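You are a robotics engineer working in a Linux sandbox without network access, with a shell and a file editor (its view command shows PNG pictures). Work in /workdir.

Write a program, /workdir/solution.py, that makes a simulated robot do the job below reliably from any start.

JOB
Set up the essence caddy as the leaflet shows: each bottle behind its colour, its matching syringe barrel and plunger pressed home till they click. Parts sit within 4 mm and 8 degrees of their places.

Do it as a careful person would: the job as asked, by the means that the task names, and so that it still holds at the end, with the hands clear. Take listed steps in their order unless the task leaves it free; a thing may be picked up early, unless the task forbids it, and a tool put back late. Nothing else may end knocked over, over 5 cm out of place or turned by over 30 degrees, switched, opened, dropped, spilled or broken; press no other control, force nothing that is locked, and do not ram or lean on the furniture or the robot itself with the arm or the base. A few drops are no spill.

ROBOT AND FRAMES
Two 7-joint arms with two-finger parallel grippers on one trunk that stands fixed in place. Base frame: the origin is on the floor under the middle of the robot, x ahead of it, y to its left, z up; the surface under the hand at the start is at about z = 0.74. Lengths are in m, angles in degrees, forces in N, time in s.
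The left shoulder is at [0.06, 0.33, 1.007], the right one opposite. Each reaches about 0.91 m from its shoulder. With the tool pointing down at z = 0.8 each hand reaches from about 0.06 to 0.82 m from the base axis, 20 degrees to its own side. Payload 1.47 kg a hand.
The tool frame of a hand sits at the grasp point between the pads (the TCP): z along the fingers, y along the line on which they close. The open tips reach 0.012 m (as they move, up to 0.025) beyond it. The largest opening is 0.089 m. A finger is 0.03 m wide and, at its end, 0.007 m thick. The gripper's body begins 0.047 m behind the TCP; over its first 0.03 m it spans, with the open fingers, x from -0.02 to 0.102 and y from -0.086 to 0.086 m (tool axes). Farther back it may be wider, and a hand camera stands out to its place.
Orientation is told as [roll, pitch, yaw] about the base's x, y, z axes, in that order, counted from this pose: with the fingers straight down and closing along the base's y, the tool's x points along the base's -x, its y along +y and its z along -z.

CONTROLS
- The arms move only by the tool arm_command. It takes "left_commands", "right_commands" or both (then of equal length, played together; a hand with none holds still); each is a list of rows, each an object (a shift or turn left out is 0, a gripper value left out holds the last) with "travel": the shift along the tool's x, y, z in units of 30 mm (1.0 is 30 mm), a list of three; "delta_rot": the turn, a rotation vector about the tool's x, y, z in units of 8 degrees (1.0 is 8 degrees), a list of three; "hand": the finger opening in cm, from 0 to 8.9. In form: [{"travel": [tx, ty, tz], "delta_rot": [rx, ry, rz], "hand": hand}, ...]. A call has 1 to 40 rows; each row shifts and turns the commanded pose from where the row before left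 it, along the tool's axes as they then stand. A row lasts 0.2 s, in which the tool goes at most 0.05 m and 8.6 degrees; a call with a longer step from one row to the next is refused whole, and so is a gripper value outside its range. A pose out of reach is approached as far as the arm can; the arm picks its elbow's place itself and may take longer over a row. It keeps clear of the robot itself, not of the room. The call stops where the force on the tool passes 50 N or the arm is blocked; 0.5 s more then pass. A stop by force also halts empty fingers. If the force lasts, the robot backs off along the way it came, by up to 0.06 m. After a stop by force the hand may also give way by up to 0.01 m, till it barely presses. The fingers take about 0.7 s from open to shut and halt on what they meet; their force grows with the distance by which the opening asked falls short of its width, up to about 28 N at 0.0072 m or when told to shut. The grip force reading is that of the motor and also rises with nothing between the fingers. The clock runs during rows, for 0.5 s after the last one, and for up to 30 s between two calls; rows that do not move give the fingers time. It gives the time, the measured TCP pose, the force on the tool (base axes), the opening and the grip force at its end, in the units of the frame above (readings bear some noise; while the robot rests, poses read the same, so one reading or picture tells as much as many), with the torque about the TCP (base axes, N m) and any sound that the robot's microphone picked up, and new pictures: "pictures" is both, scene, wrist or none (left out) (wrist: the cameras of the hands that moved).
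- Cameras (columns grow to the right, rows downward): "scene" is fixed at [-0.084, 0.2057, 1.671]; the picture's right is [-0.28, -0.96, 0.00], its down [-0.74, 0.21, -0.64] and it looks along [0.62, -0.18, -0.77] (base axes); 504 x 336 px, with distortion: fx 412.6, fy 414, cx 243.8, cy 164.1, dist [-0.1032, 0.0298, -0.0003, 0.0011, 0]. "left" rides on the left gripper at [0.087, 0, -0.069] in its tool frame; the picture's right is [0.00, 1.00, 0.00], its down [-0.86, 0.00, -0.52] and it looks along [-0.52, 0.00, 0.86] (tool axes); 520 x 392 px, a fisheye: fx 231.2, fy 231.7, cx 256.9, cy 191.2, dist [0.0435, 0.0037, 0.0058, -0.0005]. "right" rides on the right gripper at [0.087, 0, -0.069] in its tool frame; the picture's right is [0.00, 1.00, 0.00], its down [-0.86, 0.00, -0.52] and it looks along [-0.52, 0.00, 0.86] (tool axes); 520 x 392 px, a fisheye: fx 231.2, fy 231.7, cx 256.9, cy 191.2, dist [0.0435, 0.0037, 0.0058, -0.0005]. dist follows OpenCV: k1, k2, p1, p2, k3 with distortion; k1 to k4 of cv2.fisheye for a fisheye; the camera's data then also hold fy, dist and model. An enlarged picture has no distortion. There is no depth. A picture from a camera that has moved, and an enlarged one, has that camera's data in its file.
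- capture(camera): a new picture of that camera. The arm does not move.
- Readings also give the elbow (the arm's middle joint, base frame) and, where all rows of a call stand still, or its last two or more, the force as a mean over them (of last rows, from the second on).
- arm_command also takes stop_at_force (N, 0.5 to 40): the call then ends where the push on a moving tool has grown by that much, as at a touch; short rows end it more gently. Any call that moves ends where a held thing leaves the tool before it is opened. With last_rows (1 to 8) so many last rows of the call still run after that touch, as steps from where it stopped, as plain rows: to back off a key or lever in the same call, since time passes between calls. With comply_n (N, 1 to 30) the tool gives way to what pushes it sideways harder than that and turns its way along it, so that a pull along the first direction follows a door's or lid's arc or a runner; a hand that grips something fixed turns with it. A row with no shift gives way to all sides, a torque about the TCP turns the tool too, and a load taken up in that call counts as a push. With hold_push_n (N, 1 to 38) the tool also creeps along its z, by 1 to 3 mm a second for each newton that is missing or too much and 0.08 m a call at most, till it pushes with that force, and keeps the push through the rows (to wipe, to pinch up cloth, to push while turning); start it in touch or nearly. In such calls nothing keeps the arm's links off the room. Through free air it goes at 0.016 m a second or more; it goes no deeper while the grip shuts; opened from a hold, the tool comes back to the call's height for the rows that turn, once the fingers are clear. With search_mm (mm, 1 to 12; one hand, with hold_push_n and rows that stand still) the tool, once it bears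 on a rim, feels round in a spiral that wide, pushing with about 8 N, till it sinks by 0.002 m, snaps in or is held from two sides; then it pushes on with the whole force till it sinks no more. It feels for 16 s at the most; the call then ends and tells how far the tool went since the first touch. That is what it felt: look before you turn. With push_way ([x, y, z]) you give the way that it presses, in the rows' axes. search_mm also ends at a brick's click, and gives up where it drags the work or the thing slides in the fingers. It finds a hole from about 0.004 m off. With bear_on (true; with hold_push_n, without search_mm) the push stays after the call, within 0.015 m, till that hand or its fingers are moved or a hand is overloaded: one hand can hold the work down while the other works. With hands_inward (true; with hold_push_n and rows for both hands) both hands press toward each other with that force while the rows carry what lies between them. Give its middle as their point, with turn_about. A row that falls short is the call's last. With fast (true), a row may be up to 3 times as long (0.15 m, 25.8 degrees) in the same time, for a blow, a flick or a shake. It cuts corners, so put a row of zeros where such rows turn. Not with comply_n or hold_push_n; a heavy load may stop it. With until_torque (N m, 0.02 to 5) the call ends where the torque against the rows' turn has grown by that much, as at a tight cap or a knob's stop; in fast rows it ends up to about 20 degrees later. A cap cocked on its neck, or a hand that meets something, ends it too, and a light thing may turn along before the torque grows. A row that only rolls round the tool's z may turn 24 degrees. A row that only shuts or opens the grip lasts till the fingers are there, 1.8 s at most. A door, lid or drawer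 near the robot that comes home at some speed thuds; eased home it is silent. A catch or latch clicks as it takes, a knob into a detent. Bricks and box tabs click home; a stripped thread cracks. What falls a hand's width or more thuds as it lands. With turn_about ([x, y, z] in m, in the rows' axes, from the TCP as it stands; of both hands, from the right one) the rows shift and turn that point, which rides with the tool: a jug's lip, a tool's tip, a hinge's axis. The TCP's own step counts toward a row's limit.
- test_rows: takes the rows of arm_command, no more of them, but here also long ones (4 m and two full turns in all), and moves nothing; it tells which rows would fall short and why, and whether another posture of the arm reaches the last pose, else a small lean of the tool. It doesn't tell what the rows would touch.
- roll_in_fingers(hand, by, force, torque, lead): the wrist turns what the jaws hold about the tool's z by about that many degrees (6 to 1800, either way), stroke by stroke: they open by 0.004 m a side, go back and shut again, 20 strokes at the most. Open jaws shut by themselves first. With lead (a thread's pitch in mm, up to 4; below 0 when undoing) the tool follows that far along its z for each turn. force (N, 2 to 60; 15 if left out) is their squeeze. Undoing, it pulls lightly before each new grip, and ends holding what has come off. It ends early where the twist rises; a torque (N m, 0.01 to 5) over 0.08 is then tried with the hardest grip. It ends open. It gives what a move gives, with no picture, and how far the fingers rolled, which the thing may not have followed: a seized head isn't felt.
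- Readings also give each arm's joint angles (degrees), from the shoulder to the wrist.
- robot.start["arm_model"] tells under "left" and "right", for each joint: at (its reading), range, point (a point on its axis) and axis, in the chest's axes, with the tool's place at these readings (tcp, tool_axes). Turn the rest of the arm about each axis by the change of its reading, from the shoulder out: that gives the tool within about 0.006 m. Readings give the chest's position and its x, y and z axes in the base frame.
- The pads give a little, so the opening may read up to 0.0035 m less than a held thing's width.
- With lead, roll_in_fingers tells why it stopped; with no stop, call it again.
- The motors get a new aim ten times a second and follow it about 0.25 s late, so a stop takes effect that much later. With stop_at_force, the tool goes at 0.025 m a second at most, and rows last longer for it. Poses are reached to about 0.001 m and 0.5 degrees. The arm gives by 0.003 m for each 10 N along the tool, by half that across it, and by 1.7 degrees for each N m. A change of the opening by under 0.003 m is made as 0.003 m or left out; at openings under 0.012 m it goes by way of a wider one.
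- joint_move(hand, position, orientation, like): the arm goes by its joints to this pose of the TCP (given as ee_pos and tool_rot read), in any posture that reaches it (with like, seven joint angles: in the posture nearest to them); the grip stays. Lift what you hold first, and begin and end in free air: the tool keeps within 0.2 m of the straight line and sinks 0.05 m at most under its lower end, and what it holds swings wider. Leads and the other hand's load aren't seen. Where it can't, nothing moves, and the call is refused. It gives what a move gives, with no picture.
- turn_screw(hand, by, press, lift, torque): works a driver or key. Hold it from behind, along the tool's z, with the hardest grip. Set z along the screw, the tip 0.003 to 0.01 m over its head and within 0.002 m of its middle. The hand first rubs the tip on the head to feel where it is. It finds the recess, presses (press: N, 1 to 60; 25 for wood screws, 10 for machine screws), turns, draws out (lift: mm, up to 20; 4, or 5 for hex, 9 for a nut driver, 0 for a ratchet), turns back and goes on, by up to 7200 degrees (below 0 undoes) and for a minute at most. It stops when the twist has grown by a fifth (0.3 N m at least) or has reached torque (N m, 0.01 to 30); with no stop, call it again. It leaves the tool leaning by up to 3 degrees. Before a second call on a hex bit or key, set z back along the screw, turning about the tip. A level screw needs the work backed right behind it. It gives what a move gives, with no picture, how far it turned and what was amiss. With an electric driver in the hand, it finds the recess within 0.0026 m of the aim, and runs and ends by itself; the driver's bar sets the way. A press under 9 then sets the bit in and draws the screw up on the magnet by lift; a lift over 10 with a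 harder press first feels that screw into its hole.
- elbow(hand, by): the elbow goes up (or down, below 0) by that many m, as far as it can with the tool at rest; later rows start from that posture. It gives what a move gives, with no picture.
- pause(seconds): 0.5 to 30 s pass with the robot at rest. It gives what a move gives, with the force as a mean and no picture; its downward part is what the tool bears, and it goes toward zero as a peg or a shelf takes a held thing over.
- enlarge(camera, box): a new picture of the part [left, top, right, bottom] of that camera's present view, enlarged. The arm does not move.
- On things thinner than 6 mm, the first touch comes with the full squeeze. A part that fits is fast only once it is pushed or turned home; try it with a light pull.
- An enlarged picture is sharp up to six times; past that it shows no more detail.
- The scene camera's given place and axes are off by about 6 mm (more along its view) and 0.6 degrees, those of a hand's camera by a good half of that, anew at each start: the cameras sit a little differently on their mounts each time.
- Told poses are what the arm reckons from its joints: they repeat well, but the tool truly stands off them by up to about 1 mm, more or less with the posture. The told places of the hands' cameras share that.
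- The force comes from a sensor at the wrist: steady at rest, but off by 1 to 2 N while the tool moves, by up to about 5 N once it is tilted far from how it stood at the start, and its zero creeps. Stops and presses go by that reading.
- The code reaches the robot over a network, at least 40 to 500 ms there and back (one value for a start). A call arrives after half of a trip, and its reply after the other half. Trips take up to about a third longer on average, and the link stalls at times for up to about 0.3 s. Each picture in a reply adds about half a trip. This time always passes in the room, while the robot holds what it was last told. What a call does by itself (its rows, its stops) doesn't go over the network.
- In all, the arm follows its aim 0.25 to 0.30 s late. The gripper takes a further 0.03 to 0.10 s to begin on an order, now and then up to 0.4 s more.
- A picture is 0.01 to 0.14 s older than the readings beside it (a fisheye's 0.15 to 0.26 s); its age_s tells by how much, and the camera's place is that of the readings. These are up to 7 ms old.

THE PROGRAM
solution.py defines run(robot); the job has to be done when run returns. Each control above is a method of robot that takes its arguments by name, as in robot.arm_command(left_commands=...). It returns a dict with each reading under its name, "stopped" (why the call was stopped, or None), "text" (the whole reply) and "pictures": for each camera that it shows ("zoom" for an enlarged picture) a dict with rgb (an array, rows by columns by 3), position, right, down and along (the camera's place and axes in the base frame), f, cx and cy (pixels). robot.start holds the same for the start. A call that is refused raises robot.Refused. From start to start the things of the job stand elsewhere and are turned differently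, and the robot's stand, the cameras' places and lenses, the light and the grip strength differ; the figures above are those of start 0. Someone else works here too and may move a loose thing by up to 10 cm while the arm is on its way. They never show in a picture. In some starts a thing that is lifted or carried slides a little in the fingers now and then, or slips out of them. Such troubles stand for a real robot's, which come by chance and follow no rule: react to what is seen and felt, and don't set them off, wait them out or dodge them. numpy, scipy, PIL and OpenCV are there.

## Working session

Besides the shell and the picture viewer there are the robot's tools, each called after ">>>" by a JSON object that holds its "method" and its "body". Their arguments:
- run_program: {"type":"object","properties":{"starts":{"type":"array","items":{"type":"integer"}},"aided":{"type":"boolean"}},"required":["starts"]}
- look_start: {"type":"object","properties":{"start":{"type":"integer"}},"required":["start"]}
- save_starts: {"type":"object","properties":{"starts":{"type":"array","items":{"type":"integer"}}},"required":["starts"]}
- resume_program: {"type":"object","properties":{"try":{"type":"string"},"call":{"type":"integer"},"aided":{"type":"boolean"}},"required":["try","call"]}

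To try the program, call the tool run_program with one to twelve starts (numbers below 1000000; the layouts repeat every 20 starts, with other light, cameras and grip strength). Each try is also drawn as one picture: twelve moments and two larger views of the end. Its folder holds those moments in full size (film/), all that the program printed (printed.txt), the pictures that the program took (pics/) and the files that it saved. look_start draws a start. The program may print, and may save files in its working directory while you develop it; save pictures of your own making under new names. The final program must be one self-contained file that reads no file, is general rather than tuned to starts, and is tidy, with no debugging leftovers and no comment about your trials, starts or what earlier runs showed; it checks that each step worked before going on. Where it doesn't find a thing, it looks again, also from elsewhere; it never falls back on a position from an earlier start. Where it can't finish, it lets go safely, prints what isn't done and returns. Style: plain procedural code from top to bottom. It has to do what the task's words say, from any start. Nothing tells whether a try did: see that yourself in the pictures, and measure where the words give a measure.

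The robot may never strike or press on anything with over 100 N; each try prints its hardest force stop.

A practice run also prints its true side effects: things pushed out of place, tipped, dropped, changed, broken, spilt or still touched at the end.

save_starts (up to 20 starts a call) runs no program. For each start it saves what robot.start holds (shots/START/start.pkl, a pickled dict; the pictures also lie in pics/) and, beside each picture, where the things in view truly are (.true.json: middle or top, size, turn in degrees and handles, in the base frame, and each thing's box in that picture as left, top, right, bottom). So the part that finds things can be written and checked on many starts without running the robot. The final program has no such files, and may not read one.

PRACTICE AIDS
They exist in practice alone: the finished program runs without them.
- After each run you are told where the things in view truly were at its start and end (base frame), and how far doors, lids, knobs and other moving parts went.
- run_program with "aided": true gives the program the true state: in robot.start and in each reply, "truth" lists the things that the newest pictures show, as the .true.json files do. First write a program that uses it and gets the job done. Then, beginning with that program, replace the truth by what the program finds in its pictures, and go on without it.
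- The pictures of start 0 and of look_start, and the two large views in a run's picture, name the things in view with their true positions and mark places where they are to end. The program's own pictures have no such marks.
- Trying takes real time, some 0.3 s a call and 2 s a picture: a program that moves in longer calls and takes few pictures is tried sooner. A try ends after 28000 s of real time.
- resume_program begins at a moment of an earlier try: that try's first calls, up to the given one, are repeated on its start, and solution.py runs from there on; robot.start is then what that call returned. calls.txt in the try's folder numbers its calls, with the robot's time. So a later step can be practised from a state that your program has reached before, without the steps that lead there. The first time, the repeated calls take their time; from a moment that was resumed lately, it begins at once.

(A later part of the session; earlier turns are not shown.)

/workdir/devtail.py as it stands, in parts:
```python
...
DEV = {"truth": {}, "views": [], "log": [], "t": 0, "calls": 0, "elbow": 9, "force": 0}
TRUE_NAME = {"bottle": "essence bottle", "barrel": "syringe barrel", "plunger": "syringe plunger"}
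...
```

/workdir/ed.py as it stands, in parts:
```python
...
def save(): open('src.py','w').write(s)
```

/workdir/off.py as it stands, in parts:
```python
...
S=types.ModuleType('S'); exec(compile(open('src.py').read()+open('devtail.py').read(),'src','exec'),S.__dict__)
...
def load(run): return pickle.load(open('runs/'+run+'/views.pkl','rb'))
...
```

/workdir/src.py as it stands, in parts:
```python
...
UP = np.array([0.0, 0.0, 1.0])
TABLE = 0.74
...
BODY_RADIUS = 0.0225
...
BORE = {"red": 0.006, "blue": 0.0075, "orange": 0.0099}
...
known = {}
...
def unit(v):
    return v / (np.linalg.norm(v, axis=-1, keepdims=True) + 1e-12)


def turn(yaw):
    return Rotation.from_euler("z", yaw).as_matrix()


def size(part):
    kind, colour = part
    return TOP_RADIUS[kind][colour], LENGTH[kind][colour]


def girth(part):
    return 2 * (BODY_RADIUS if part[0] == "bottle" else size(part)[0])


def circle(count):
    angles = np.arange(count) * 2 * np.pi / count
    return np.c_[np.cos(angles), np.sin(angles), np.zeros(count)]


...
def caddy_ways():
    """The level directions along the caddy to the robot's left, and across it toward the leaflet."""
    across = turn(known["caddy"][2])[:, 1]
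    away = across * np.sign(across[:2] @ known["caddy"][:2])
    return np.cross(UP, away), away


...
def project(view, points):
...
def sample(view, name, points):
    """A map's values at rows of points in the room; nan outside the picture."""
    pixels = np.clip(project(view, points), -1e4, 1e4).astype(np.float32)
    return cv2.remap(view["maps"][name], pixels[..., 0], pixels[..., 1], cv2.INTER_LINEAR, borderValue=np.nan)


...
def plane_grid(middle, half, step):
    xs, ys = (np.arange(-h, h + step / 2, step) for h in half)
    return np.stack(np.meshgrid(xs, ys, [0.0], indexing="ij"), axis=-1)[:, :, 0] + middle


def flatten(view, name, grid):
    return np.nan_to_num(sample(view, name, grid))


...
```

View /workdir/a.png

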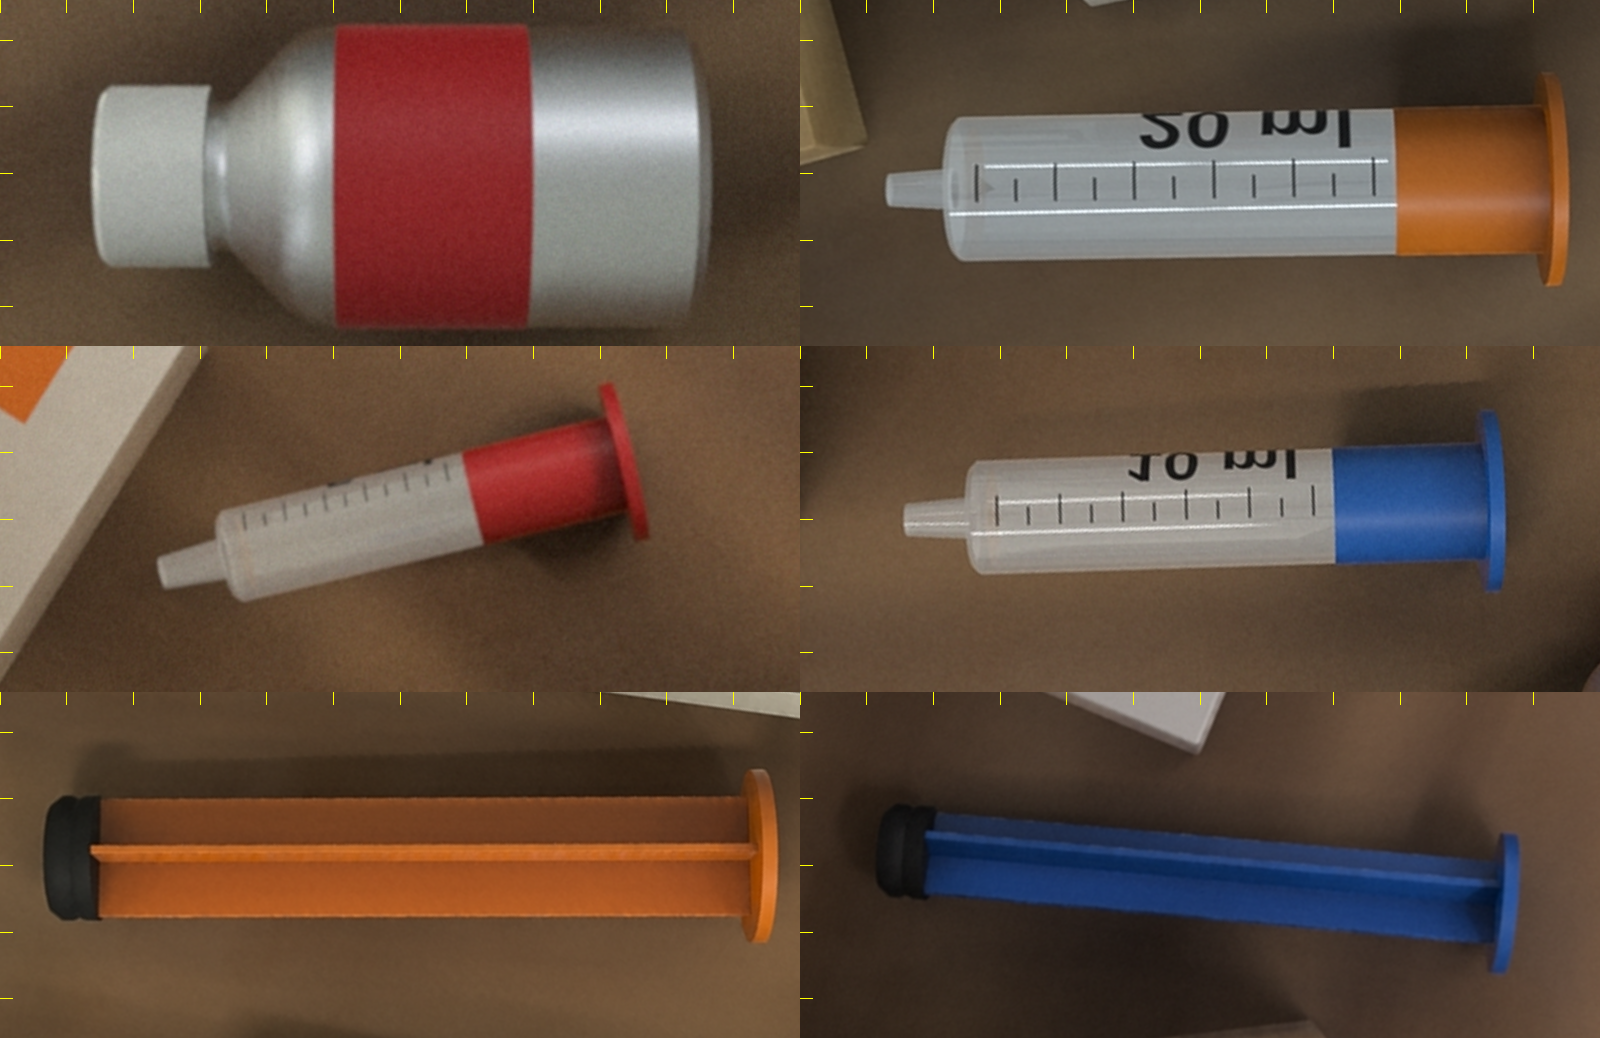

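```bash
cd /workdir && cat > fall.py <<'EOF'
def stretches(part):
    """A part's outline from its top down: (map, the map's step at the outline, from depth, to depth, radius)."""
    (kind, colour), (radius, length), bore = part, size(part), BORE[part[1]]
    if kind == "bottle":
        return [("light", 0.6, 0, 0.016, radius), (colour, 0.8, 0.035, 0.062, BODY_RADIUS), ("plain", 0.6, 0.062, length, BODY_RADIUS)]
    if kind == "barrel":
        return [(colour, 0.8, 0, 0.0025, radius), (colour, 0.8, 0.0025, 0.025, bore + 0.001), ("light", 0.5, 0.025, length - 0.009, bore + 0.001)]
    return [(colour, 0.8, 0, 0.0025, radius), (colour, 0.8, 0.0025, length - 0.008, bore - 0.0015), ("light", -0.5, length - 0.008, length, bore - 0.0005)]


def outline_score(views, part, tops, axes, blur):
    """For rows of tops and axes: how well the part's outline, lying so, shows in the views (0 to 1)."""
    ring = circle(10) @ turn(np.pi / 10).T
    cos, sin = np.r_[ring[:, 0], [-1, 1] * 5, ][:, None], np.r_[ring[:, 1], [0] * 10][:, None]
    share = np.r_[ring[:, 1] < 0, np.repeat(np.linspace(0.1, 0.9, 5), 2)][:, None]
    score, axes = 1, axes[:, None]
    for name, step, first, last, radius in stretches(part):
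        centres = tops[:, None] - (first + share * (last - first)) * axes
        gain = 0
        for view in views:
            sight = unit(view["at"] - centres[:, 14:15])
            facing, across = (sight * axes).sum(axis=-1, keepdims=True), unit(np.cross(axes, sight))
            points = centres + radius * (cos * across - np.sign(facing) * sin * np.cross(across, axes))
            normals = blur * unit(cos * (np.abs(facing) + 0.01) * across + sin * np.cross(sight, across))
            drop = (sample(view, name, points - normals) - sample(view, name, points + normals)) / step
            gain = gain + np.nan_to_num(drop).clip(-0.3, 1).mean(axis=1) / len(views)
        score = score * (0.15 + gain.clip(0)) / 1.15
    return score ** (1 / 3)


def fit_fallen(views, part, tops, axes, blurs):
    """Breeds the best of many guesses at how a part lies, ever more finely; gives the best (score, top, axis)."""
    random, half = np.random.default_rng(0), size(part)[1] / 2
    for blur in blurs:
        scores = outline_score(views, part, tops, axes, blur)
        best = np.argsort(-scores)[:150]
        found = scores[best[0]], tops[best[0]], axes[best[0]]
        tops, axes = np.tile(tops[best], (12, 1)), np.tile(axes[best], (12, 1))
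        noise = random.normal(size=(2, len(tops), 3)) * random.uniform(0, blur, (len(tops), 1))
        noise[:, :len(best)] = 0
        tops, axes = tops + noise[0] * [1, 1, 2], unit(axes + noise[1] / half * [1, 1, 2])
    return found


def spot_fallen(views, part, middle):
    """The likeliest (score, top, axis) of a part that may lie, lean or stand anyhow, or None."""
    random, away = np.random.default_rng(0), caddy_ways()[1]
    seeds = []
    for height in np.arange(TABLE + 0.006, TABLE + 0.22, 0.006):
        grid = plane_grid([*middle[:2], height], (0.3, 0.3), 0.004)
        seeds.append(grid[np.sum([flatten(view, part[1], grid) > 0.5 for view in views], axis=0) >= 3])
    seeds = np.vstack(seeds)
    DEV["seeds"] = len(seeds)
    if not len(seeds):
        return None
    _, _, first, last, _ = stretches(part)[1]
    axes = unit(random.normal(size=(30000, 3)) * [1, 1, 0.5])
    tops = random.choice(seeds, len(axes)) + random.uniform(first, last, (len(axes), 1)) * axes
    return fit_fallen(views, part, tops, axes, np.geomspace(0.005, 0.002, 15))
EOF
cat > t_f.py <<'EOF'
from off import *
import time,sys
from multiprocessing import Pool
from PIL import Image,ImageDraw
exec(open('fall.py').read(),S.__dict__)
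def cases():
    for s in range(60,70):
        V=load('022_start%d'%s)
        for i,v in enumerate(V):
            if v['tags'] and v['tags'][0][0]=='above': yield s,v['tags'][0][1],V[i-6:i+1],V[0]['caddy']
def err(f,p,t):
    sc,top,u=f; c=top-u*S.size(p)[1]/2
    return '%.2f [%5.1f %5.1f %5.1f] tilt %4.0f az %4.0f'%(sc,*(c-t['centre'])*1000,np.degrees(np.arccos(u[2]))-t['tilt'],(np.degrees(np.arctan2(u[1],u[0]))-t['yaw'])%180-90)
def one(a):
    s,p,D,caddy=a; S.known['caddy']=caddy; t=D[-1]['truth'][p[1]+' '+S.TRUE_NAME[p[0]]]; t0=time.time()
    W=[view(d) for d in D[0:6:2]]; Z=[view(d) for d in D[1:6:2]]
    f=S.spot_fallen(W,p,np.array(t['centre'])); t1=time.time()
    g=S.fit_fallen(Z,p,np.tile(f[1],(150,1)),np.tile(f[2],(150,1)),np.geomspace(0.004,0.0007,20))
    return '%d %-7s %-6s %3d seeds %5d | %s | %s | %.0f %.0f'%(s,*p,t['tilt'],S.DEV['seeds'],err(f,p,t),err(g,p,t),t1-t0,time.time()-t1)
if __name__=='__main__':
    cv2.setNumThreads(1)
    for l in Pool().imap(one,list(cases())): print(l)
EOF
nproc; OMP_NUM_THREADS=1 timeout 560 python3 t_f.py
```

```text
2
60 bottle  red     91 seeds  8521 | 0.74 [ -0.6  -0.1   2.4] tilt    4 az   -1 | 0.70 [ -0.2  -0.2   3.0] tilt   -2 az   -1 | 4 2
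60 barrel  red     86 seeds   198 | 0.65 [  0.0   2.0   2.6] tilt   27 az  -13 | 0.67 [  0.0   0.6   0.4] tilt   -1 az  -14 | 4 1
60 barrel  blue    87 seeds   255 | 0.58 [  1.0   1.7   3.4] tilt   27 az   10 | 0.54 [ -0.5   1.2  -1.3] tilt   -7 az    9 | 4 1
61 bottle  red     91 seeds  8495 | 0.80 [  1.1  -2.0   1.1] tilt   -5 az  -20 | 0.59 [  0.0  -2.1  -0.9] tilt   -4 az  -20 | 5 2
61 plunger blue    88 seeds   357 | 0.52 [-95.7 -38.9  39.8] tilt   76 az  -31 | 0.23 [-97.7 -37.3  20.1] tilt   75 az  -15 | 4 1
62 bottle  red     91 seeds  9164 | 0.80 [  0.2  -0.3   2.6] tilt   -3 az   -0 | 0.61 [ -0.0   0.3   1.1] tilt   -5 az    0 | 4 1
62 barrel  orange  87 seeds  1131 | 0.68 [ -1.9   4.4   4.8] tilt    5 az   -0 | 0.54 [ -1.6   2.8   0.7] tilt   -3 az   -1 | 4 1
62 plunger blue    88 seeds   329 | 0.57 [ -1.9   5.2   3.0] tilt   -6 az   -0 | 0.46 [ -0.8   2.7   2.4] tilt   -1 az   -0 | 4 1
62 plunger red     91 seeds   656 | 0.58 [ -0.1   3.1   4.7] tilt    9 az    2 | 0.55 [  0.0   0.9   2.3] tilt   -1 az   -0 | 4 2
63 barrel  red     86 seeds    83 | 0.50 [-12.0 -99.4  48.7] tilt  -40 az  -41 | 0.27 [-11.9 -86.2  41.6] tilt  -65 az  -15 | 4 2
63 barrel  orange  87 seeds    92 | 0.59 [ -0.1  -0.1   5.1] tilt    4 az    5 | 0.59 [ -0.3  -1.0   0.4] tilt   -1 az    5 | 4 1
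63 plunger blue    99 seeds    48 | 0.48 [-97.0 -91.4  45.8] tilt  -63 az  -13 | 0.24 [-95.0 -89.6  35.6] tilt  -64 az  -14 | 4 2
63 plunger red     76 seeds    28 | 0.47 [ -1.0 -11.3 -35.6] tilt  -49 az   29 | 0.33 [ -1.7  -9.6 -30.1] tilt  -42 az   23 | 4 2
64 bottle  orange  91 seeds   548 | 0.63 [  0.5   1.3   4.6] tilt   -4 az    1 | 0.52 [  0.1  -0.2   1.1] tilt   -3 az    0 | 4 1
64 plunger blue    88 seeds   300 | 0.62 [ -2.0   1.1   0.6] tilt   -3 az    7 | 0.60 [ -0.7   0.6  -1.2] tilt   -1 az    5 | 4 2
64 barrel  red     85 seeds    12 | 0.52 [ -1.2   2.0  10.3] tilt   15 az    8 | 0.56 [ -0.9  -0.6   2.1] tilt   -1 az    7 | 4 2
65 bottle  orange  91 seeds   575 | 0.68 [  0.6   0.3   1.7] tilt   -1 az   -1 | 0.55 [ -1.0  -0.9  -0.3] tilt   -5 az   -1 | 4 1
65 barrel  orange  16 seeds   868 | 0.41 [ 19.8 -136.5  22.8] tilt    2 az   14 | 0.14 [ 16.0 -146.1  -4.5] tilt    4 az   53 | 4 1
65 barrel  blue    87 seeds   396 | 0.62 [ -0.4   2.0   2.2] tilt    4 az    0 | 0.50 [ -1.0  -0.2   0.3] tilt   -2 az   -0 | 4 2
65 barrel  red     60 seeds   376 | 0.78 [ -0.5   0.7  -0.4] tilt    1 az   60 | 0.62 [ -1.0   0.8   0.5] tilt   -1 az   60 | 4 1
65 plunger orange  61 seeds  1477 | 0.62 [-12.3   7.2  -3.5] tilt   49 az   79 | 0.38 [-12.6   5.9  -7.9] tilt   46 az   82 | 4 1
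66 bottle  red     91 seeds   449 | 0.84 [  1.6   0.5   0.6] tilt   -2 az    1 | 0.64 [  0.7  -0.2   1.7] tilt   -2 az    0 | 4 2
66 barrel  blue    87 seeds   351 | 0.62 [  0.3   0.4   1.6] tilt    1 az   -2 | 0.46 [ -0.6  -0.1   0.8] tilt    1 az   -2 | 5 2
66 plunger blue    88 seeds   432 | 0.59 [ -0.4   1.2   1.6] tilt   -3 az   -1 | 0.51 [  0.4  -0.3   1.5] tilt   -2 az   -1 | 5 2
67 plunger orange  88 seeds  1342 | 0.61 [  0.8   0.6  -0.1] tilt    1 az    1 | 0.51 [  0.2  -0.2   2.0] tilt   -0 az    0 | 4 1
67 barrel  red     59 seeds   449 | 0.80 [  1.5   1.2   0.1] tilt   -1 az    2 | 0.79 [  1.4   0.7  -0.1] tilt   -0 az    0 | 4 1
68 plunger orange  90 seeds  1401 | 0.60 [-14.6  27.5  36.1] tilt   71 az  -25 | 0.38 [-15.0  29.4  41.8] tilt   70 az  -18 | 4 2
68 barrel  blue    78 seeds   286 | 0.53 [ -1.0   0.2  12.7] tilt   41 az   -3 | 0.42 [ -0.9  -0.3   6.1] tilt   44 az   -5 | 4 2
68 barrel  orange 118 seeds  1304 | 0.57 [ -4.0  -1.4  -2.1] tilt    3 az   23 | 0.58 [ -1.0  -1.5  -1.0] tilt   -1 az   22 | 4 1
69 barrel  red     83 seeds   272 | 0.52 [  2.0   1.5  -1.6] tilt    0 az    6 | 0.48 [  1.3  -0.3   0.6] tilt   -4 az    6 | 4 2
69 barrel  blue   118 seeds   114 | 0.67 [ -1.6  -0.2  -2.0] tilt    6 az  -10 | 0.58 [  0.2  -0.8  -1.2] tilt    1 az   -8 | 4 1
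69 plunger orange  88 seeds  1501 | 0.65 [  2.1   0.5   3.0] tilt   -4 az   -0 | 0.60 [  1.7   0.7   1.2] tilt    0 az   -0 | 5 2
```

```bash
cd /workdir && python3 - <<'EOF'
s=open('fall.py').read()
i=s.index('def fit_fallen')
s=s[:i]+'''def fit_fallen(views, part, tops, axes, blurs):
    """Improves guesses at how a part lies by ever smaller random steps, weeding out the worst; gives the best."""
    random, half = np.random.default_rng(0), size(part)[1] / 2
    for blur in blurs:
        count = len(tops)
        noise = random.normal(size=(2, count, 3000 // count, 3)) * [1, 1, 2.5]
        noise *= blur * random.uniform(0, 1.2, (2, count, 3000 // count, 1))
        noise[:, :, 0] = 0
        tops, axes = (tops[:, None] + noise[0]).reshape(-1, 3), unit(axes[:, None] + (noise[0] - noise[1]) / half / 2).reshape(-1, 3)
        scores = outline_score(views, part, tops, axes, blur)
        best = scores.reshape(count, -1).argmax(axis=1) + np.arange(count) * (3000 // count)
        best = best[np.argsort(-scores[best])[:int(0.8 * count) + 1]]
        scores, tops, axes = scores[best], tops[best], axes[best]
    return scores, tops, axes


def gap_to(points, part, top, axis):
    """How far points are outside a part."""
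    along = (points - top) @ axis
    aside = np.linalg.norm(points - top - along[:, None] * axis, axis=1) - girth(part) / 2
    return np.max([aside, along, -along - size(part)[1]], axis=0)


def spot_fallen(views, part, middle):
    """Guesses (scores, tops, axes) at a part that may lie, lean or stand anyhow, from where its colour shows."""
    random = np.random.default_rng(0)
    grids = [plane_grid([*middle[:2], height], (0.3, 0.3), 0.004) for height in np.arange(TABLE + 0.006, TABLE + 0.22, 0.006)]
    seeds = np.vstack(grids).reshape(-1, 3)
    weights = sum(flatten(view, part[1], np.vstack(grids)) for view in views).ravel().astype(float) ** 8 + 1e-9
    for other, (top, axis) in known["parts"].items():
        weights[gap_to(seeds, other, top, axis) < 0.004] = 0
    DEV["seeds"] = weights.sum() / 3 ** 8
    _, _, first, last, _ = stretches(part)[1]
    axes = unit(random.normal(size=(30000, 3)) * [1, 1, 0.5])
    tops = random.choice(seeds, len(axes), p=weights / weights.sum()) + random.uniform(first, last, (len(axes), 1)) * axes
    best = np.argsort(-outline_score(views, part, tops, axes, 0.005))[:300]
    return fit_fallen(views, part, tops[best], axes[best], np.geomspace(0.005, 0.002, 10))
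'''
open('fall.py','w').write(s)
s=open('t_f.py').read()
s=s.replace("    f=S.spot_fallen","""    S.known['parts']={}
    for k in S.HAND_FOR:
        for c in S.COLOURS:
            o=D[-1]['truth'].get(c+' '+S.TRUE_NAME[k])
            if o and (k,c)!=p and o['tilt']<10: S.known['parts'][k,c]=(o['centre']+S.UP*S.size((k,c))[1]/2,S.UP)
    f=S.spot_fallen""")
s=s.replace("np.tile(f[1],(150,1)),np.tile(f[2],(150,1)),np.geomspace(0.004,0.0007,20))","f[1],f[2],np.geomspace(0.004,0.0008,16)); f=[x[0] for x in f]; g=[x[0] for x in g]")
open('t_f.py','w').write(s)
EOF
OMP_NUM_THREADS=1 timeout 560 python3 t_f.py
```

```text
60 bottle  red     91 seeds  8191 | 0.74 [ -0.6  -0.1   2.1] tilt    4 az   -0 | 0.72 [ -0.5  -0.3   3.3] tilt   -0 az   -1 | 5 3
60 barrel  red     86 seeds   107 | 0.65 [ -0.1   1.6   1.4] tilt   -0 az  -12 | 0.70 [  0.1   0.5   0.8] tilt   -0 az  -14 | 4 2
60 barrel  blue    87 seeds   112 | 0.58 [  1.2   1.4   2.4] tilt   25 az    9 | 0.57 [ -0.0   1.0   0.4] tilt   -6 az    9 | 4 2
61 bottle  red     91 seeds  8213 | 0.80 [  1.2  -2.1   0.5] tilt   -5 az  -21 | 0.62 [  0.2  -2.2  -0.7] tilt   -4 az  -21 | 6 2
61 plunger blue    88 seeds   241 | 0.51 [-95.2 -39.6  42.3] tilt   76 az  -31 | 0.58 [  0.9  -1.5   0.4] tilt    1 az    5 | 4 2
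62 bottle  red     91 seeds  8784 | 0.80 [  0.4  -0.4   1.4] tilt   -3 az   -0 | 0.63 [ -0.1   0.7   0.8] tilt   -6 az    1 | 5 2
62 barrel  orange  87 seeds   652 | 0.68 [ -1.8   4.1   4.4] tilt    8 az   -1 | 0.57 [ -1.9   3.1  -1.5] tilt   -2 az   -1 | 4 2
62 plunger blue    88 seeds   158 | 0.57 [ -1.5   4.6   2.7] tilt   -1 az   -0 | 0.48 [ -0.7   2.5   2.0] tilt   -2 az   -0 | 4 2
62 plunger red     91 seeds   517 | 0.58 [ -0.9   2.1   3.1] tilt    1 az    1 | 0.58 [ -0.2   1.0   2.5] tilt   -1 az    0 | 5 2
63 barrel  red     86 seeds    24 | 0.50 [  1.0  -0.1   2.9] tilt  -11 az   14 | 0.55 [  0.7  -1.1   3.0] tilt   -1 az   12 | 5 2
63 barrel  orange  87 seeds   129 | 0.59 [  0.0   0.1   4.7] tilt    3 az    5 | 0.60 [ -0.1  -1.0   0.8] tilt   -0 az    5 | 6 2
63 plunger blue    99 seeds    25 | 0.50 [  0.1   0.8   7.0] tilt    4 az   12 | 0.51 [  0.0  -1.2   1.5] tilt    0 az   13 | 5 2
63 plunger red     76 seeds    34 | 0.48 [ -5.5 -41.1  14.1] tilt   44 az   90 | 0.38 [-20.7   6.5 -24.6] tilt  -50 az  -25 | 5 2
64 bottle  orange  91 seeds   483 | 0.63 [  0.5   1.4   4.3] tilt   -4 az    1 | 0.53 [  0.2   0.4   1.9] tilt   -2 az    1 | 6 2
64 plunger blue    88 seeds   242 | 0.62 [ -0.6   0.9   0.5] tilt   -2 az    5 | 0.63 [ -0.7   0.8  -0.7] tilt   -0 az    5 | 5 3
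64 barrel  red     85 seeds    20 | 0.52 [ -1.2   2.3  11.5] tilt   16 az    9 | 0.58 [ -1.2  -0.4   2.0] tilt   -1 az    7 | 5 2
65 bottle  orange  91 seeds   498 | 0.68 [  0.6   0.5   0.6] tilt   -1 az   -1 | 0.58 [ -1.0  -0.8   0.4] tilt   -5 az   -1 | 6 2
65 barrel  orange  16 seeds   436 | 0.47 [ 17.5  13.3  20.6] tilt    1 az  -30 | 0.36 [ 17.4  12.7  21.3] tilt    1 az  -30 | 5 2
65 barrel  blue    87 seeds   145 | 0.62 [ -0.1   2.2   3.1] tilt    5 az    0 | 0.53 [ -0.7  -0.4   0.7] tilt   -3 az   -1 | 5 2
65 barrel  red     60 seeds   218 | 0.78 [ -0.5   0.9  -0.2] tilt    0 az   60 | 0.66 [ -0.9   0.7   1.1] tilt   -1 az   60 | 5 3
65 plunger orange  61 seeds  1280 | 0.62 [ -0.9   2.2   2.4] tilt    1 az   79 | 0.59 [ -2.1   0.3  -0.5] tilt   -0 az   80 | 5 2
66 bottle  red     91 seeds   261 | 0.84 [  1.7   0.6   0.1] tilt   -2 az    0 | 0.67 [  0.7  -0.2   1.8] tilt   -3 az   -0 | 5 2
66 barrel  blue    87 seeds   168 | 0.62 [ -0.2   0.4   1.9] tilt    3 az   -3 | 0.48 [ -0.7   0.3   1.7] tilt    3 az   -2 | 5 2
66 plunger blue    88 seeds   337 | 0.59 [ -0.4   1.4   2.1] tilt   -3 az   -1 | 0.54 [  0.3  -0.2   2.2] tilt   -1 az   -1 | 5 2
67 plunger orange  88 seeds  1094 | 0.60 [  0.6   0.7  -1.3] tilt    0 az    1 | 0.55 [  0.8   0.2  -0.7] tilt   -1 az    0 | 5 2
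67 barrel  red     59 seeds   355 | 0.80 [  1.4   1.0   0.0] tilt   -0 az    2 | 0.80 [  1.6   0.7  -0.2] tilt   -0 az    1 | 5 2
68 plunger orange  90 seeds  1004 | 0.56 [  4.2  -4.9 -33.3] tilt  -47 az  -10 | 0.53 [ -1.2  -0.5   0.3] tilt   -0 az    0 | 4 1
68 barrel  blue    78 seeds   106 | 0.53 [ -1.1   0.6  12.9] tilt   40 az   -3 | 0.55 [ -0.5  -1.6   0.3] tilt   -1 az   -8 | 5 2
68 barrel  orange 118 seeds  1156 | 0.57 [ -3.6  -1.0  -3.0] tilt    1 az   23 | 0.60 [ -1.0  -1.4  -1.4] tilt   -1 az   23 | 4 2
69 barrel  red     83 seeds    73 | 0.52 [  2.2   1.5  -2.3] tilt    1 az    6 | 0.50 [  1.1  -0.1  -0.0] tilt   -4 az    6 | 4 2
69 barrel  blue   118 seeds    97 | 0.67 [ -1.6  -0.1  -0.9] tilt    7 az   -9 | 0.61 [  0.2  -0.8  -0.7] tilt    1 az   -9 | 5 2
69 plunger orange  88 seeds  1041 | 0.64 [  2.3   0.6   2.2] tilt   -3 az   -0 | 0.64 [  1.7   0.8   1.1] tilt    1 az   -0 | 5 2
```

```bash
cd /workdir && cat > t_g.py <<'EOF'
from t_f import *
def draw(v,p,top,u,col,im):
    for name,step,a,b,r in S.stretches(p):
        s=S.unit(v['at']-(top-(a+b)/2*u)); x=S.unit(np.cross(u,s)); f=np.cross(x,u); th=np.linspace(0,2*np.pi,40)[:,None]
        for d in (a,b): cv2.polylines(im,[np.int32(S.project(v,top-d*u+r*(np.cos(th)*x+np.sin(th)*f))*16)],False,col,1,cv2.LINE_AA,4)
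        for k in (-1,1): cv2.polylines(im,[np.int32(S.project(v,np.array([top-a*u+k*r*x,top-b*u+k*r*x]))*16)],False,col,1,cv2.LINE_AA,4)
if __name__=='__main__':
  rows=[]
  for s,p,D,caddy in cases():
    if '%d%s%s'%(s,p[0][:2],p[1][0]) not in sys.argv[1:]: continue
    print(one((s,p,D,caddy))); g=S.DEV['g']; row=[]
    for d in D[1:6:2]+D[-1:]:
        v=view(d); im=v['rgb'].copy(); draw(v,p,g[1],g[2],(0,255,0),im); row.append(cv2.resize(im,(440,440)))
    rows.append(np.hstack(row))
  Image.fromarray(np.vstack(rows)).save('a.png')
EOF
sed -i "s/; g=\[x\[0\] for x in g\]/; S.DEV['g']=g=[x[0] for x in g]/" t_f.py; python3 t_g.py 60bab 62bor 65bao
```

```text
60 barrel  blue    87 seeds   112 | 0.58 [  1.2   1.4   2.4] tilt   25 az    9 | 0.57 [ -0.0   1.0   0.4] tilt   -6 az    9 | 4 2
62 bottle  red     91 seeds  8784 | 0.80 [  0.4  -0.4   1.4] tilt   -3 az   -0 | 0.63 [ -0.1   0.7   0.8] tilt   -6 az    1 | 4 2
65 barrel  orange  16 seeds   436 | 0.47 [ 17.5  13.3  20.6] tilt    1 az  -30 | 0.36 [ 17.4  12.7  21.3] tilt    1 az  -30 | 4 2
```

View /workdir/a.png

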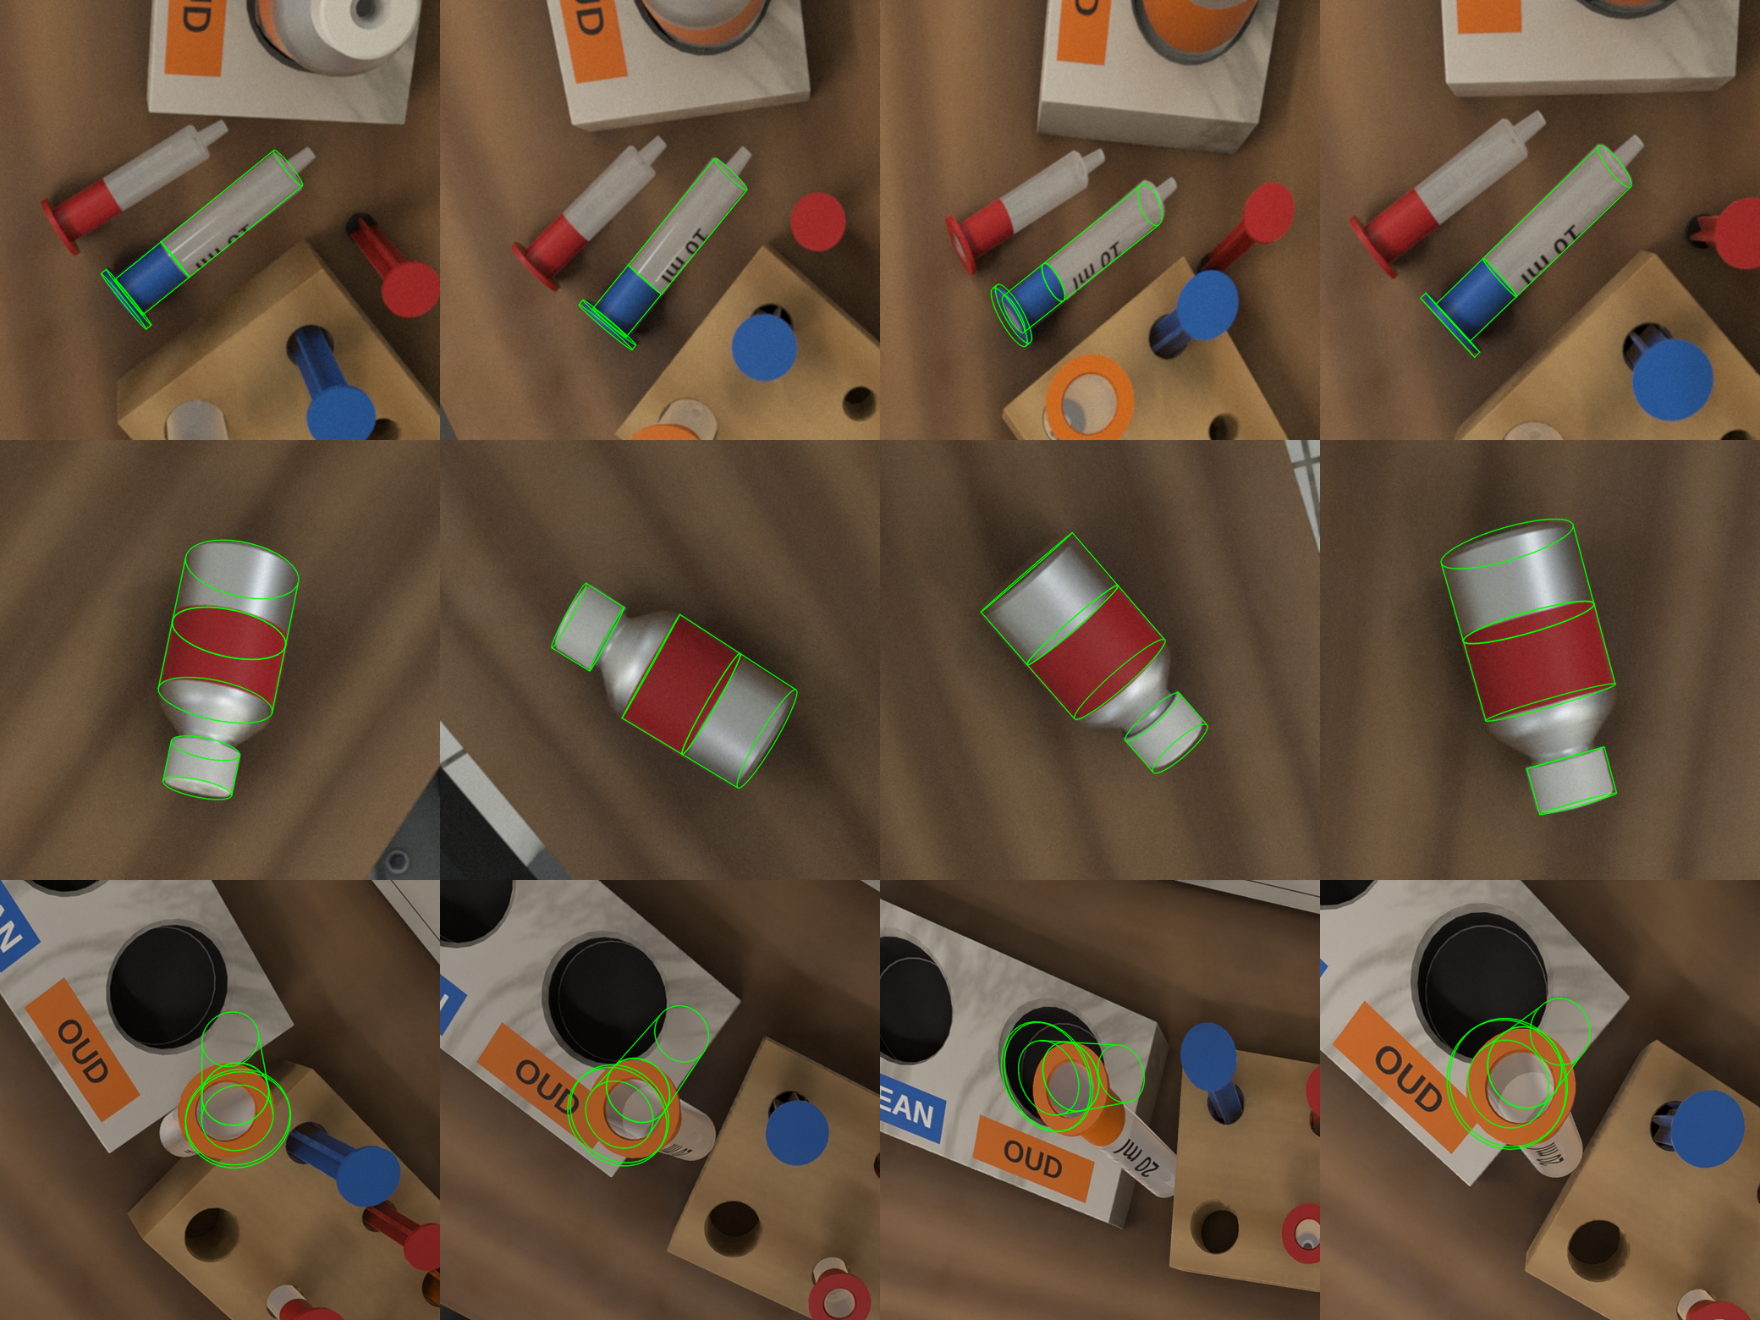

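```bash
cd /workdir && python3 - <<'EOF'
s=open('fall.py').read()
i=s.index('def outline_score'); j=s.index('def fit_fallen')
s=s[:i]+'''def outline_score(views, part, tops, axes, blur):
    """For rows of tops and axes: how well the part's outline, lying so, shows in the views (0 to 1)."""
    ring = circle(10) @ turn(np.pi / 10).T
    cos, sin = np.r_[ring[:, 0], [-1, 1] * 5][:, None], np.r_[ring[:, 1], [0] * 10][:, None]
    share = np.r_[ring[:, 1] < 0, np.repeat(np.linspace(0.1, 0.9, 5), 2)][:, None]
    score, tops, axes = 1, tops[:, None], axes[:, None]
    for name, step, first, last, radius in stretches(part):
        depths, gain = first + share * (last - first), 0
        painted = (sin != 0) & (depths > 0.02) & (depths < size(part)[1] - 0.01)
        for view in views:
            sight = unit(view["at"] - tops + (first + last) / 2 * axes)
            facing, across = (sight * axes).sum(axis=-1, keepdims=True), unit(np.cross(axes, sight))
            flip = np.where(painted, -np.sign(facing * sin), 1)
            radial = radius * (cos * across - flip * np.sign(facing) * sin * np.cross(across, axes))
            points = tops - depths * axes + radial
            normals = blur * unit(flip * cos * (np.abs(facing) + 0.01) * across + sin * np.cross(sight, across))
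            drop = np.nan_to_num(sample(view, name, points - normals) - sample(view, name, points + normals)) / step
            hidden = np.linalg.norm(radial + depths * (sight / facing.clip(1e-3) - axes), axis=-1) < size(part)[0] - 0.001
            gain = gain + np.where(hidden & (first > 0), HID, drop.clip(-0.3, 1)).mean(axis=1) / len(views)
        score = score * (0.15 + gain.clip(0)) / 1.15
    return score ** (1 / 3)

HID = 0.3
'''+s[j:]
open('fall.py','w').write(s)
EOF
OMP_NUM_THREADS=1 timeout 560 python3 t_f.py | cut -c1-22,35-
```

```text
60 bottle  red     91 | 0.81 [  0.5   0.0   2.4] tilt   -0 az   -2 | 0.79 [ -0.3  -0.2   2.9] tilt   -2 az   -1 | 6 3
60 barrel  red     86 | 0.67 [  0.2   1.8   2.7] tilt   28 az  -13 | 0.74 [ -0.0   0.5   0.2] tilt   -1 az  -14 | 5 2
60 barrel  blue    87 | 0.60 [  1.3   1.3   3.0] tilt   27 az    9 | 0.59 [  0.8   0.9   0.5] tilt   -1 az    9 | 5 2
61 bottle  red     91 | 0.85 [  1.3  -2.1   0.8] tilt   -4 az  -20 | 0.68 [  0.1  -2.7  -1.8] tilt   -2 az  -20 | 6 2
61 plunger blue    88 | 0.52 [  3.2  -1.4   3.2] tilt  -15 az    5 | 0.58 [  0.9  -1.5   0.4] tilt    1 az    5 | 5 2
62 bottle  red     91 | 0.83 [  0.1  -0.1   1.8] tilt   -4 az   -0 | 0.71 [  0.2   0.1   0.5] tilt   -3 az    1 | 5 2
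62 barrel  orange  87 | 0.72 [ -1.6   4.3   6.2] tilt   13 az   -1 | 0.61 [ -1.8   3.0  -1.6] tilt   -2 az   -1 | 5 3
62 plunger blue    88 | 0.57 [ -2.2   5.6   2.9] tilt   -7 az   -1 | 0.46 [ -0.5   2.0   0.6] tilt   -2 az   -0 | 4 2
62 plunger red     91 | 0.59 [ -1.0   1.9   2.8] tilt   -2 az    1 | 0.58 [ -0.2   1.0   2.2] tilt   -1 az    0 | 5 2
63 barrel  red     86 | 0.50 [  0.4  -0.5   2.6] tilt   16 az   14 | 0.56 [  0.9  -0.8   3.3] tilt    0 az   12 | 5 3
63 barrel  orange  87 | 0.61 [ -0.0   0.4   3.9] tilt    3 az    5 | 0.67 [ -0.4  -0.7   0.2] tilt   -2 az    5 | 4 2
63 plunger blue    99 | 0.51 [  1.0  -0.2   7.8] tilt    7 az   12 | 0.51 [ -0.0  -1.1   1.6] tilt    1 az   13 | 5 2
63 plunger red     76 | 0.54 [  1.8 232.8 -17.5] tilt  -35 az  -59 | 0.39 [ -5.6  -8.1 -22.5] tilt  -53 az   23 | 4 2
64 bottle  orange  91 | 0.69 [  0.9   1.7   4.7] tilt   -2 az    1 | 0.59 [  0.6   0.4   2.0] tilt   -1 az    1 | 5 2
64 plunger blue    88 | 0.62 [ -2.1   1.2   1.1] tilt   -4 az    7 | 0.63 [ -0.8   0.7  -0.7] tilt   -1 az    5 | 4 2
64 barrel  red     85 | 0.52 [ -0.8   1.7   9.5] tilt   13 az    8 | 0.59 [ -1.2  -0.4   1.6] tilt   -1 az    7 | 4 2
65 bottle  orange  91 | 0.72 [  0.7   0.7   2.7] tilt   -2 az   -1 | 0.61 [ -0.0   0.2   2.7] tilt   -3 az   -1 | 5 3
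65 barrel  orange  16 | 0.48 [-14.7  15.5 -50.6] tilt   26 az   73 | 0.36 [-12.6  10.7 -40.2] tilt   34 az   76 | 5 3
65 barrel  blue    87 | 0.64 [ -0.5   1.9   5.0] tilt   10 az    1 | 0.55 [ -0.7  -0.6   0.6] tilt   -3 az   -1 | 4 2
65 barrel  red     60 | 0.81 [ -0.4   1.1   0.3] tilt    3 az   60 | 0.74 [ -1.0   0.9   0.9] tilt   -1 az   60 | 4 2
65 plunger orange  61 | 0.64 [ -1.1   2.3   2.0] tilt    1 az   79 | 0.61 [ -2.0   0.2  -0.3] tilt   -0 az   80 | 4 2
66 bottle  red     91 | 0.88 [  1.5   0.2   0.2] tilt   -3 az    0 | 0.72 [  0.6  -0.5   1.6] tilt   -3 az   -0 | 4 2
66 barrel  blue    87 | 0.63 [ -0.0   0.3   1.2] tilt    7 az   -4 | 0.50 [ -0.0   1.4   0.7] tilt   -8 az   -3 | 5 3
66 plunger blue    88 | 0.59 [ -0.1   1.4   1.9] tilt   -1 az   -1 | 0.54 [  0.3  -0.1   2.0] tilt   -1 az   -1 | 5 2
67 plunger orange  88 | 0.61 [  0.7   1.0  -1.0] tilt   -0 az    1 | 0.56 [  0.8   0.2  -0.5] tilt   -1 az    0 | 5 2
67 barrel  red     59 | 0.85 [  0.2   2.0  -1.2] tilt   -3 az   -1 | 0.87 [  1.2   0.7   0.8] tilt   -1 az    0 | 5 2
68 plunger orange  90 | 0.58 [-14.8  29.8  32.2] tilt   70 az  -29 | 0.53 [ -1.0  -0.6   0.1] tilt   -1 az    0 | 5 2
68 barrel  blue    78 | 0.57 [ -1.0   0.9  13.3] tilt   40 az   -3 | 0.42 [ -1.6   0.3  10.5] tilt   44 az   -4 | 6 3
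68 barrel  orange 118 | 0.66 [ -3.0  -1.0  -2.0] tilt    2 az   23 | 0.69 [ -1.2  -1.5  -1.0] tilt   -1 az   23 | 5 2
69 barrel  red     83 | 0.54 [  1.5   1.4   2.4] tilt   28 az    7 | 0.53 [  1.2  -0.3  -0.1] tilt   -4 az    6 | 5 2
69 barrel  blue   118 | 0.72 [  0.0  -0.4  -2.4] tilt    4 az  -10 | 0.68 [  0.2  -0.8  -0.9] tilt    1 az   -9 | 4 3
69 plunger orange  88 | 0.65 [  2.1   0.4   3.1] tilt   -4 az    0 | 0.65 [  1.7   0.8   1.3] tilt    1 az   -0 | 5 2
```

```bash
cd /workdir && python3 - <<'EOF'
s=open('fall.py').read()
i=s.index('def fit_fallen')
s=s[:i]+'''def gap_to(points, part, top, axis):
    """How far points are outside a part."""
    along = (points - top) @ axis
    aside = np.linalg.norm(points - top - along[:, None] * axis, axis=1) - girth(part) / 2
    return np.max([aside, along, -along - size(part)[1]], axis=0)


def guess_poses(views, part, middle, reach, ruled_out, random):
    """Many random (tops, axes) for a part, laid through the places where the views agree on its colour."""
    grid = np.vstack([plane_grid([*middle[:2], height], (reach, reach), reach / 75)
                      for height in np.arange(TABLE + 0.006, TABLE + 0.22, 0.005)])
    seeds = grid.reshape(-1, 3)
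    weights = sum(flatten(view, part[1], grid) for view in views).ravel().astype(float) ** 8 + 1e-9
    for other, (top, axis) in ruled_out:
        weights[gap_to(seeds, other, top, axis) < 0.004] = 0
    _, _, first, last, _ = stretches(part)[1]
    axes = unit(random.normal(size=(30000, 3)) * [1, 1, 0.5] + np.outer(random.random(30000) < 0.2, 4 * UP))
    return random.choice(seeds, len(axes), p=weights / weights.sum()) + random.uniform(first, last, (len(axes), 1)) * axes, axes


def spot_fallen(views, part, middle, reach, ruled_out, blurs):
    """The likeliest (score, top, axis) of a part that may lie, lean or stand anyhow: guesses improve by random steps."""
    random = np.random.default_rng(len(ruled_out))
    tops, axes = guess_poses(views, part, middle, reach, ruled_out, random)
    best = np.argsort(-outline_score(views, part, tops, axes, blurs[0]))[:300]
    for blur in blurs:
        shape = (2, len(best), 3000 // len(best))
        shift, swing = random.normal(size=(*shape, 3)) * [1, 1, 2.5] * random.uniform(0, 1.2 * blur, (*shape, 1))
        shift[:, 0] = swing[:, 0] = 0
        tops, axes = (tops[best, None] + shift).reshape(-1, 3), unit(axes[best, None] + (shift - swing) / size(part)[1]).reshape(-1, 3)
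        scores = outline_score(views, part, tops, axes, blur)
        best = scores.reshape(shape[1:]).argmax(axis=1) + np.arange(shape[1]) * shape[2]
        best = best[np.argsort(-scores[best])[:int(0.8 * len(best)) + 1]]
    return scores[best[0]], tops[best[0]], axes[best[0]]
'''
open('fall.py','w').write(s)
s=open('t_f.py').read()
i=s.index("    f=S.spot_fallen"); j=s.index("if __name__")
s=s[:i]+'''    out=list(S.known['parts'].items())
    f=S.spot_fallen(W,p,np.array(t['centre']),0.3,out,np.geomspace(0.004,0.0015,12)); t1=time.time()
    S.DEV['g']=g=S.spot_fallen(Z,p,np.array(t['centre']),0.07,out,np.geomspace(0.003,0.0007,22))
    return '%d %-7s %-6s %3d | %s | %s | %.0f %.0f'%(s,*p,t['tilt'],err(f,p,t),err(g,p,t),t1-t0,time.time()-t1)
'''+s[j:]
open('t_f.py','w').write(s)
EOF
OMP_NUM_THREADS=1 timeout 570 python3 t_f.py
```

```text
60 bottle  red     91 | 0.74 [  0.5   0.3   2.4] tilt   -1 az   -2 | 0.78 [ -0.2  -0.2   3.1] tilt   -2 az   -1 | 5 5
60 barrel  red     86 | 0.59 [  0.2   1.4   3.2] tilt   29 az  -15 | 0.71 [ -0.1   0.5   0.2] tilt   -1 az  -14 | 5 5
60 barrel  blue    87 | 0.51 [  1.5   1.1   1.6] tilt   23 az    8 | 0.57 [  0.4   1.0   0.5] tilt   -2 az   10 | 5 5
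61 bottle  red     91 | 0.79 [  0.9  -2.3   0.8] tilt   -4 az  -20 | 0.66 [  0.2  -2.6  -1.4] tilt   -2 az  -20 | 4 5
61 plunger blue    88 | 0.47 [  2.1  -2.2   1.2] tilt   -8 az    7 | 0.55 [  0.9  -1.5   0.2] tilt    1 az    5 | 5 5
62 bottle  red     91 | 0.74 [  0.1  -0.0   2.3] tilt   -4 az    0 | 0.68 [  0.1   0.1   0.4] tilt   -4 az    0 | 6 7
62 barrel  orange  87 | 0.64 [ -2.0   4.4   2.7] tilt    7 az   -1 | 0.57 [ -2.1   2.9  -1.8] tilt   -1 az   -1 | 7 7
62 plunger blue    88 | 0.49 [ -2.4   5.6   4.1] tilt   -8 az   -1 | 0.45 [ -0.7   2.8   2.4] tilt   -2 az   -1 | 6 6
62 plunger red     91 | 0.52 [ -0.7   1.7   0.9] tilt   -3 az    1 | 0.55 [  0.1   1.0   1.9] tilt   -1 az   -0 | 6 6
63 barrel  red     86 | 0.46 [  0.3  -0.0   4.0] tilt   15 az   14 | 0.54 [  1.0  -0.9   3.4] tilt    0 az   12 | 6 6
63 barrel  orange  87 | 0.52 [ -0.2   0.6   4.2] tilt    4 az    4 | 0.65 [ -0.4  -0.9   0.5] tilt   -0 az    5 | 6 5
63 plunger blue    99 | 0.48 [-92.4 -106.8  93.3] tilt  -92 az  -37 | 0.49 [ -0.2  -1.0   0.9] tilt   -1 az   14 | 6 5
63 plunger red     76 | 0.46 [-23.9   3.8 -38.8] tilt  -51 az  -28 | 0.51 [ -0.8  -1.2   2.1] tilt    1 az    0 | 4 5
64 bottle  orange  91 | 0.63 [  1.2   0.8   3.1] tilt   -1 az    0 | 0.57 [  0.5   0.4   2.1] tilt   -1 az    1 | 6 6
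64 plunger blue    88 | 0.54 [ -0.4   0.9   0.4] tilt   -4 az    5 | 0.60 [ -0.7   0.7  -1.1] tilt   -0 az    6 | 5 6
64 barrel  red     85 | 0.46 [ -0.8   2.0   9.5] tilt   14 az    8 | 0.56 [ -1.2  -0.5   1.4] tilt   -1 az    7 | 5 5
65 bottle  orange  91 | 0.62 [  0.3   0.5   2.3] tilt   -4 az   -1 | 0.59 [  0.1   0.2   3.0] tilt   -2 az   -0 | 6 6
65 barrel  orange  16 | 0.46 [ -1.3  48.5  43.5] tilt   47 az   69 | 0.54 [ -0.7  -0.5   4.1] tilt   -2 az   33 | 5 5
65 barrel  blue    87 | 0.57 [ -0.3   1.7   4.9] tilt   10 az    1 | 0.52 [ -0.9  -0.4   0.9] tilt   -2 az   -0 | 6 6
65 barrel  red     60 | 0.75 [ -0.6   1.1  -0.5] tilt    3 az   60 | 0.70 [ -1.0   0.9   0.4] tilt   -1 az   60 | 5 6
65 plunger orange  61 | 0.58 [ -0.2   0.8   0.2] tilt   -1 az   78 | 0.58 [ -1.9   0.4   0.4] tilt   -1 az   80 | 6 6
66 bottle  red     91 | 0.80 [  1.5   0.4   0.0] tilt   -2 az    1 | 0.69 [  0.5  -0.6   1.3] tilt   -3 az    0 | 6 6
66 barrel  blue    87 | 0.55 [  0.1   0.5   1.1] tilt    6 az   -3 | 0.47 [ -0.7  -0.1   0.5] tilt    2 az   -2 | 6 7
66 plunger blue    88 | 0.52 [ -0.5   1.1   1.4] tilt   -2 az   -1 | 0.51 [  0.4  -0.4   1.5] tilt   -2 az   -1 | 6 6
67 plunger orange  88 | 0.53 [  0.9   2.1  -1.8] tilt    5 az    1 | 0.52 [  1.1   0.1  -0.4] tilt   -1 az   -0 | 7 6
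67 barrel  red     59 | 0.81 [  0.8   2.4  -2.3] tilt   -3 az    0 | 0.87 [  1.3   0.7   0.7] tilt   -1 az    0 | 6 6
68 plunger orange  90 | 0.52 [-14.2  27.6  32.8] tilt   72 az  -26 | 0.50 [ -1.1  -0.5   0.4] tilt   -1 az    0 | 6 6
68 barrel  blue    78 | 0.51 [ -1.0   1.3  12.4] tilt   41 az   -3 | 0.59 [ -0.5  -2.2   1.3] tilt   -3 az   -8 | 6 7
68 barrel  orange 118 | 0.60 [ -2.4  -0.5   0.8] tilt    3 az   23 | 0.67 [ -1.1  -1.4  -0.7] tilt   -1 az   22 | 6 6
69 barrel  red     83 | 0.47 [  1.4   1.6   3.4] tilt   28 az    7 | 0.51 [  1.4  -0.3   0.4] tilt   -4 az    6 | 6 7
69 barrel  blue   118 | 0.64 [  0.5  -0.4  -1.6] tilt    3 az   -9 | 0.64 [  0.5  -0.8  -0.9] tilt    1 az   -8 | 5 5
69 plunger orange  88 | 0.55 [  2.0   0.3   2.8] tilt   -4 az   -0 | 0.61 [  1.6   0.8   0.9] tilt    0 az   -0 | 6 6
```

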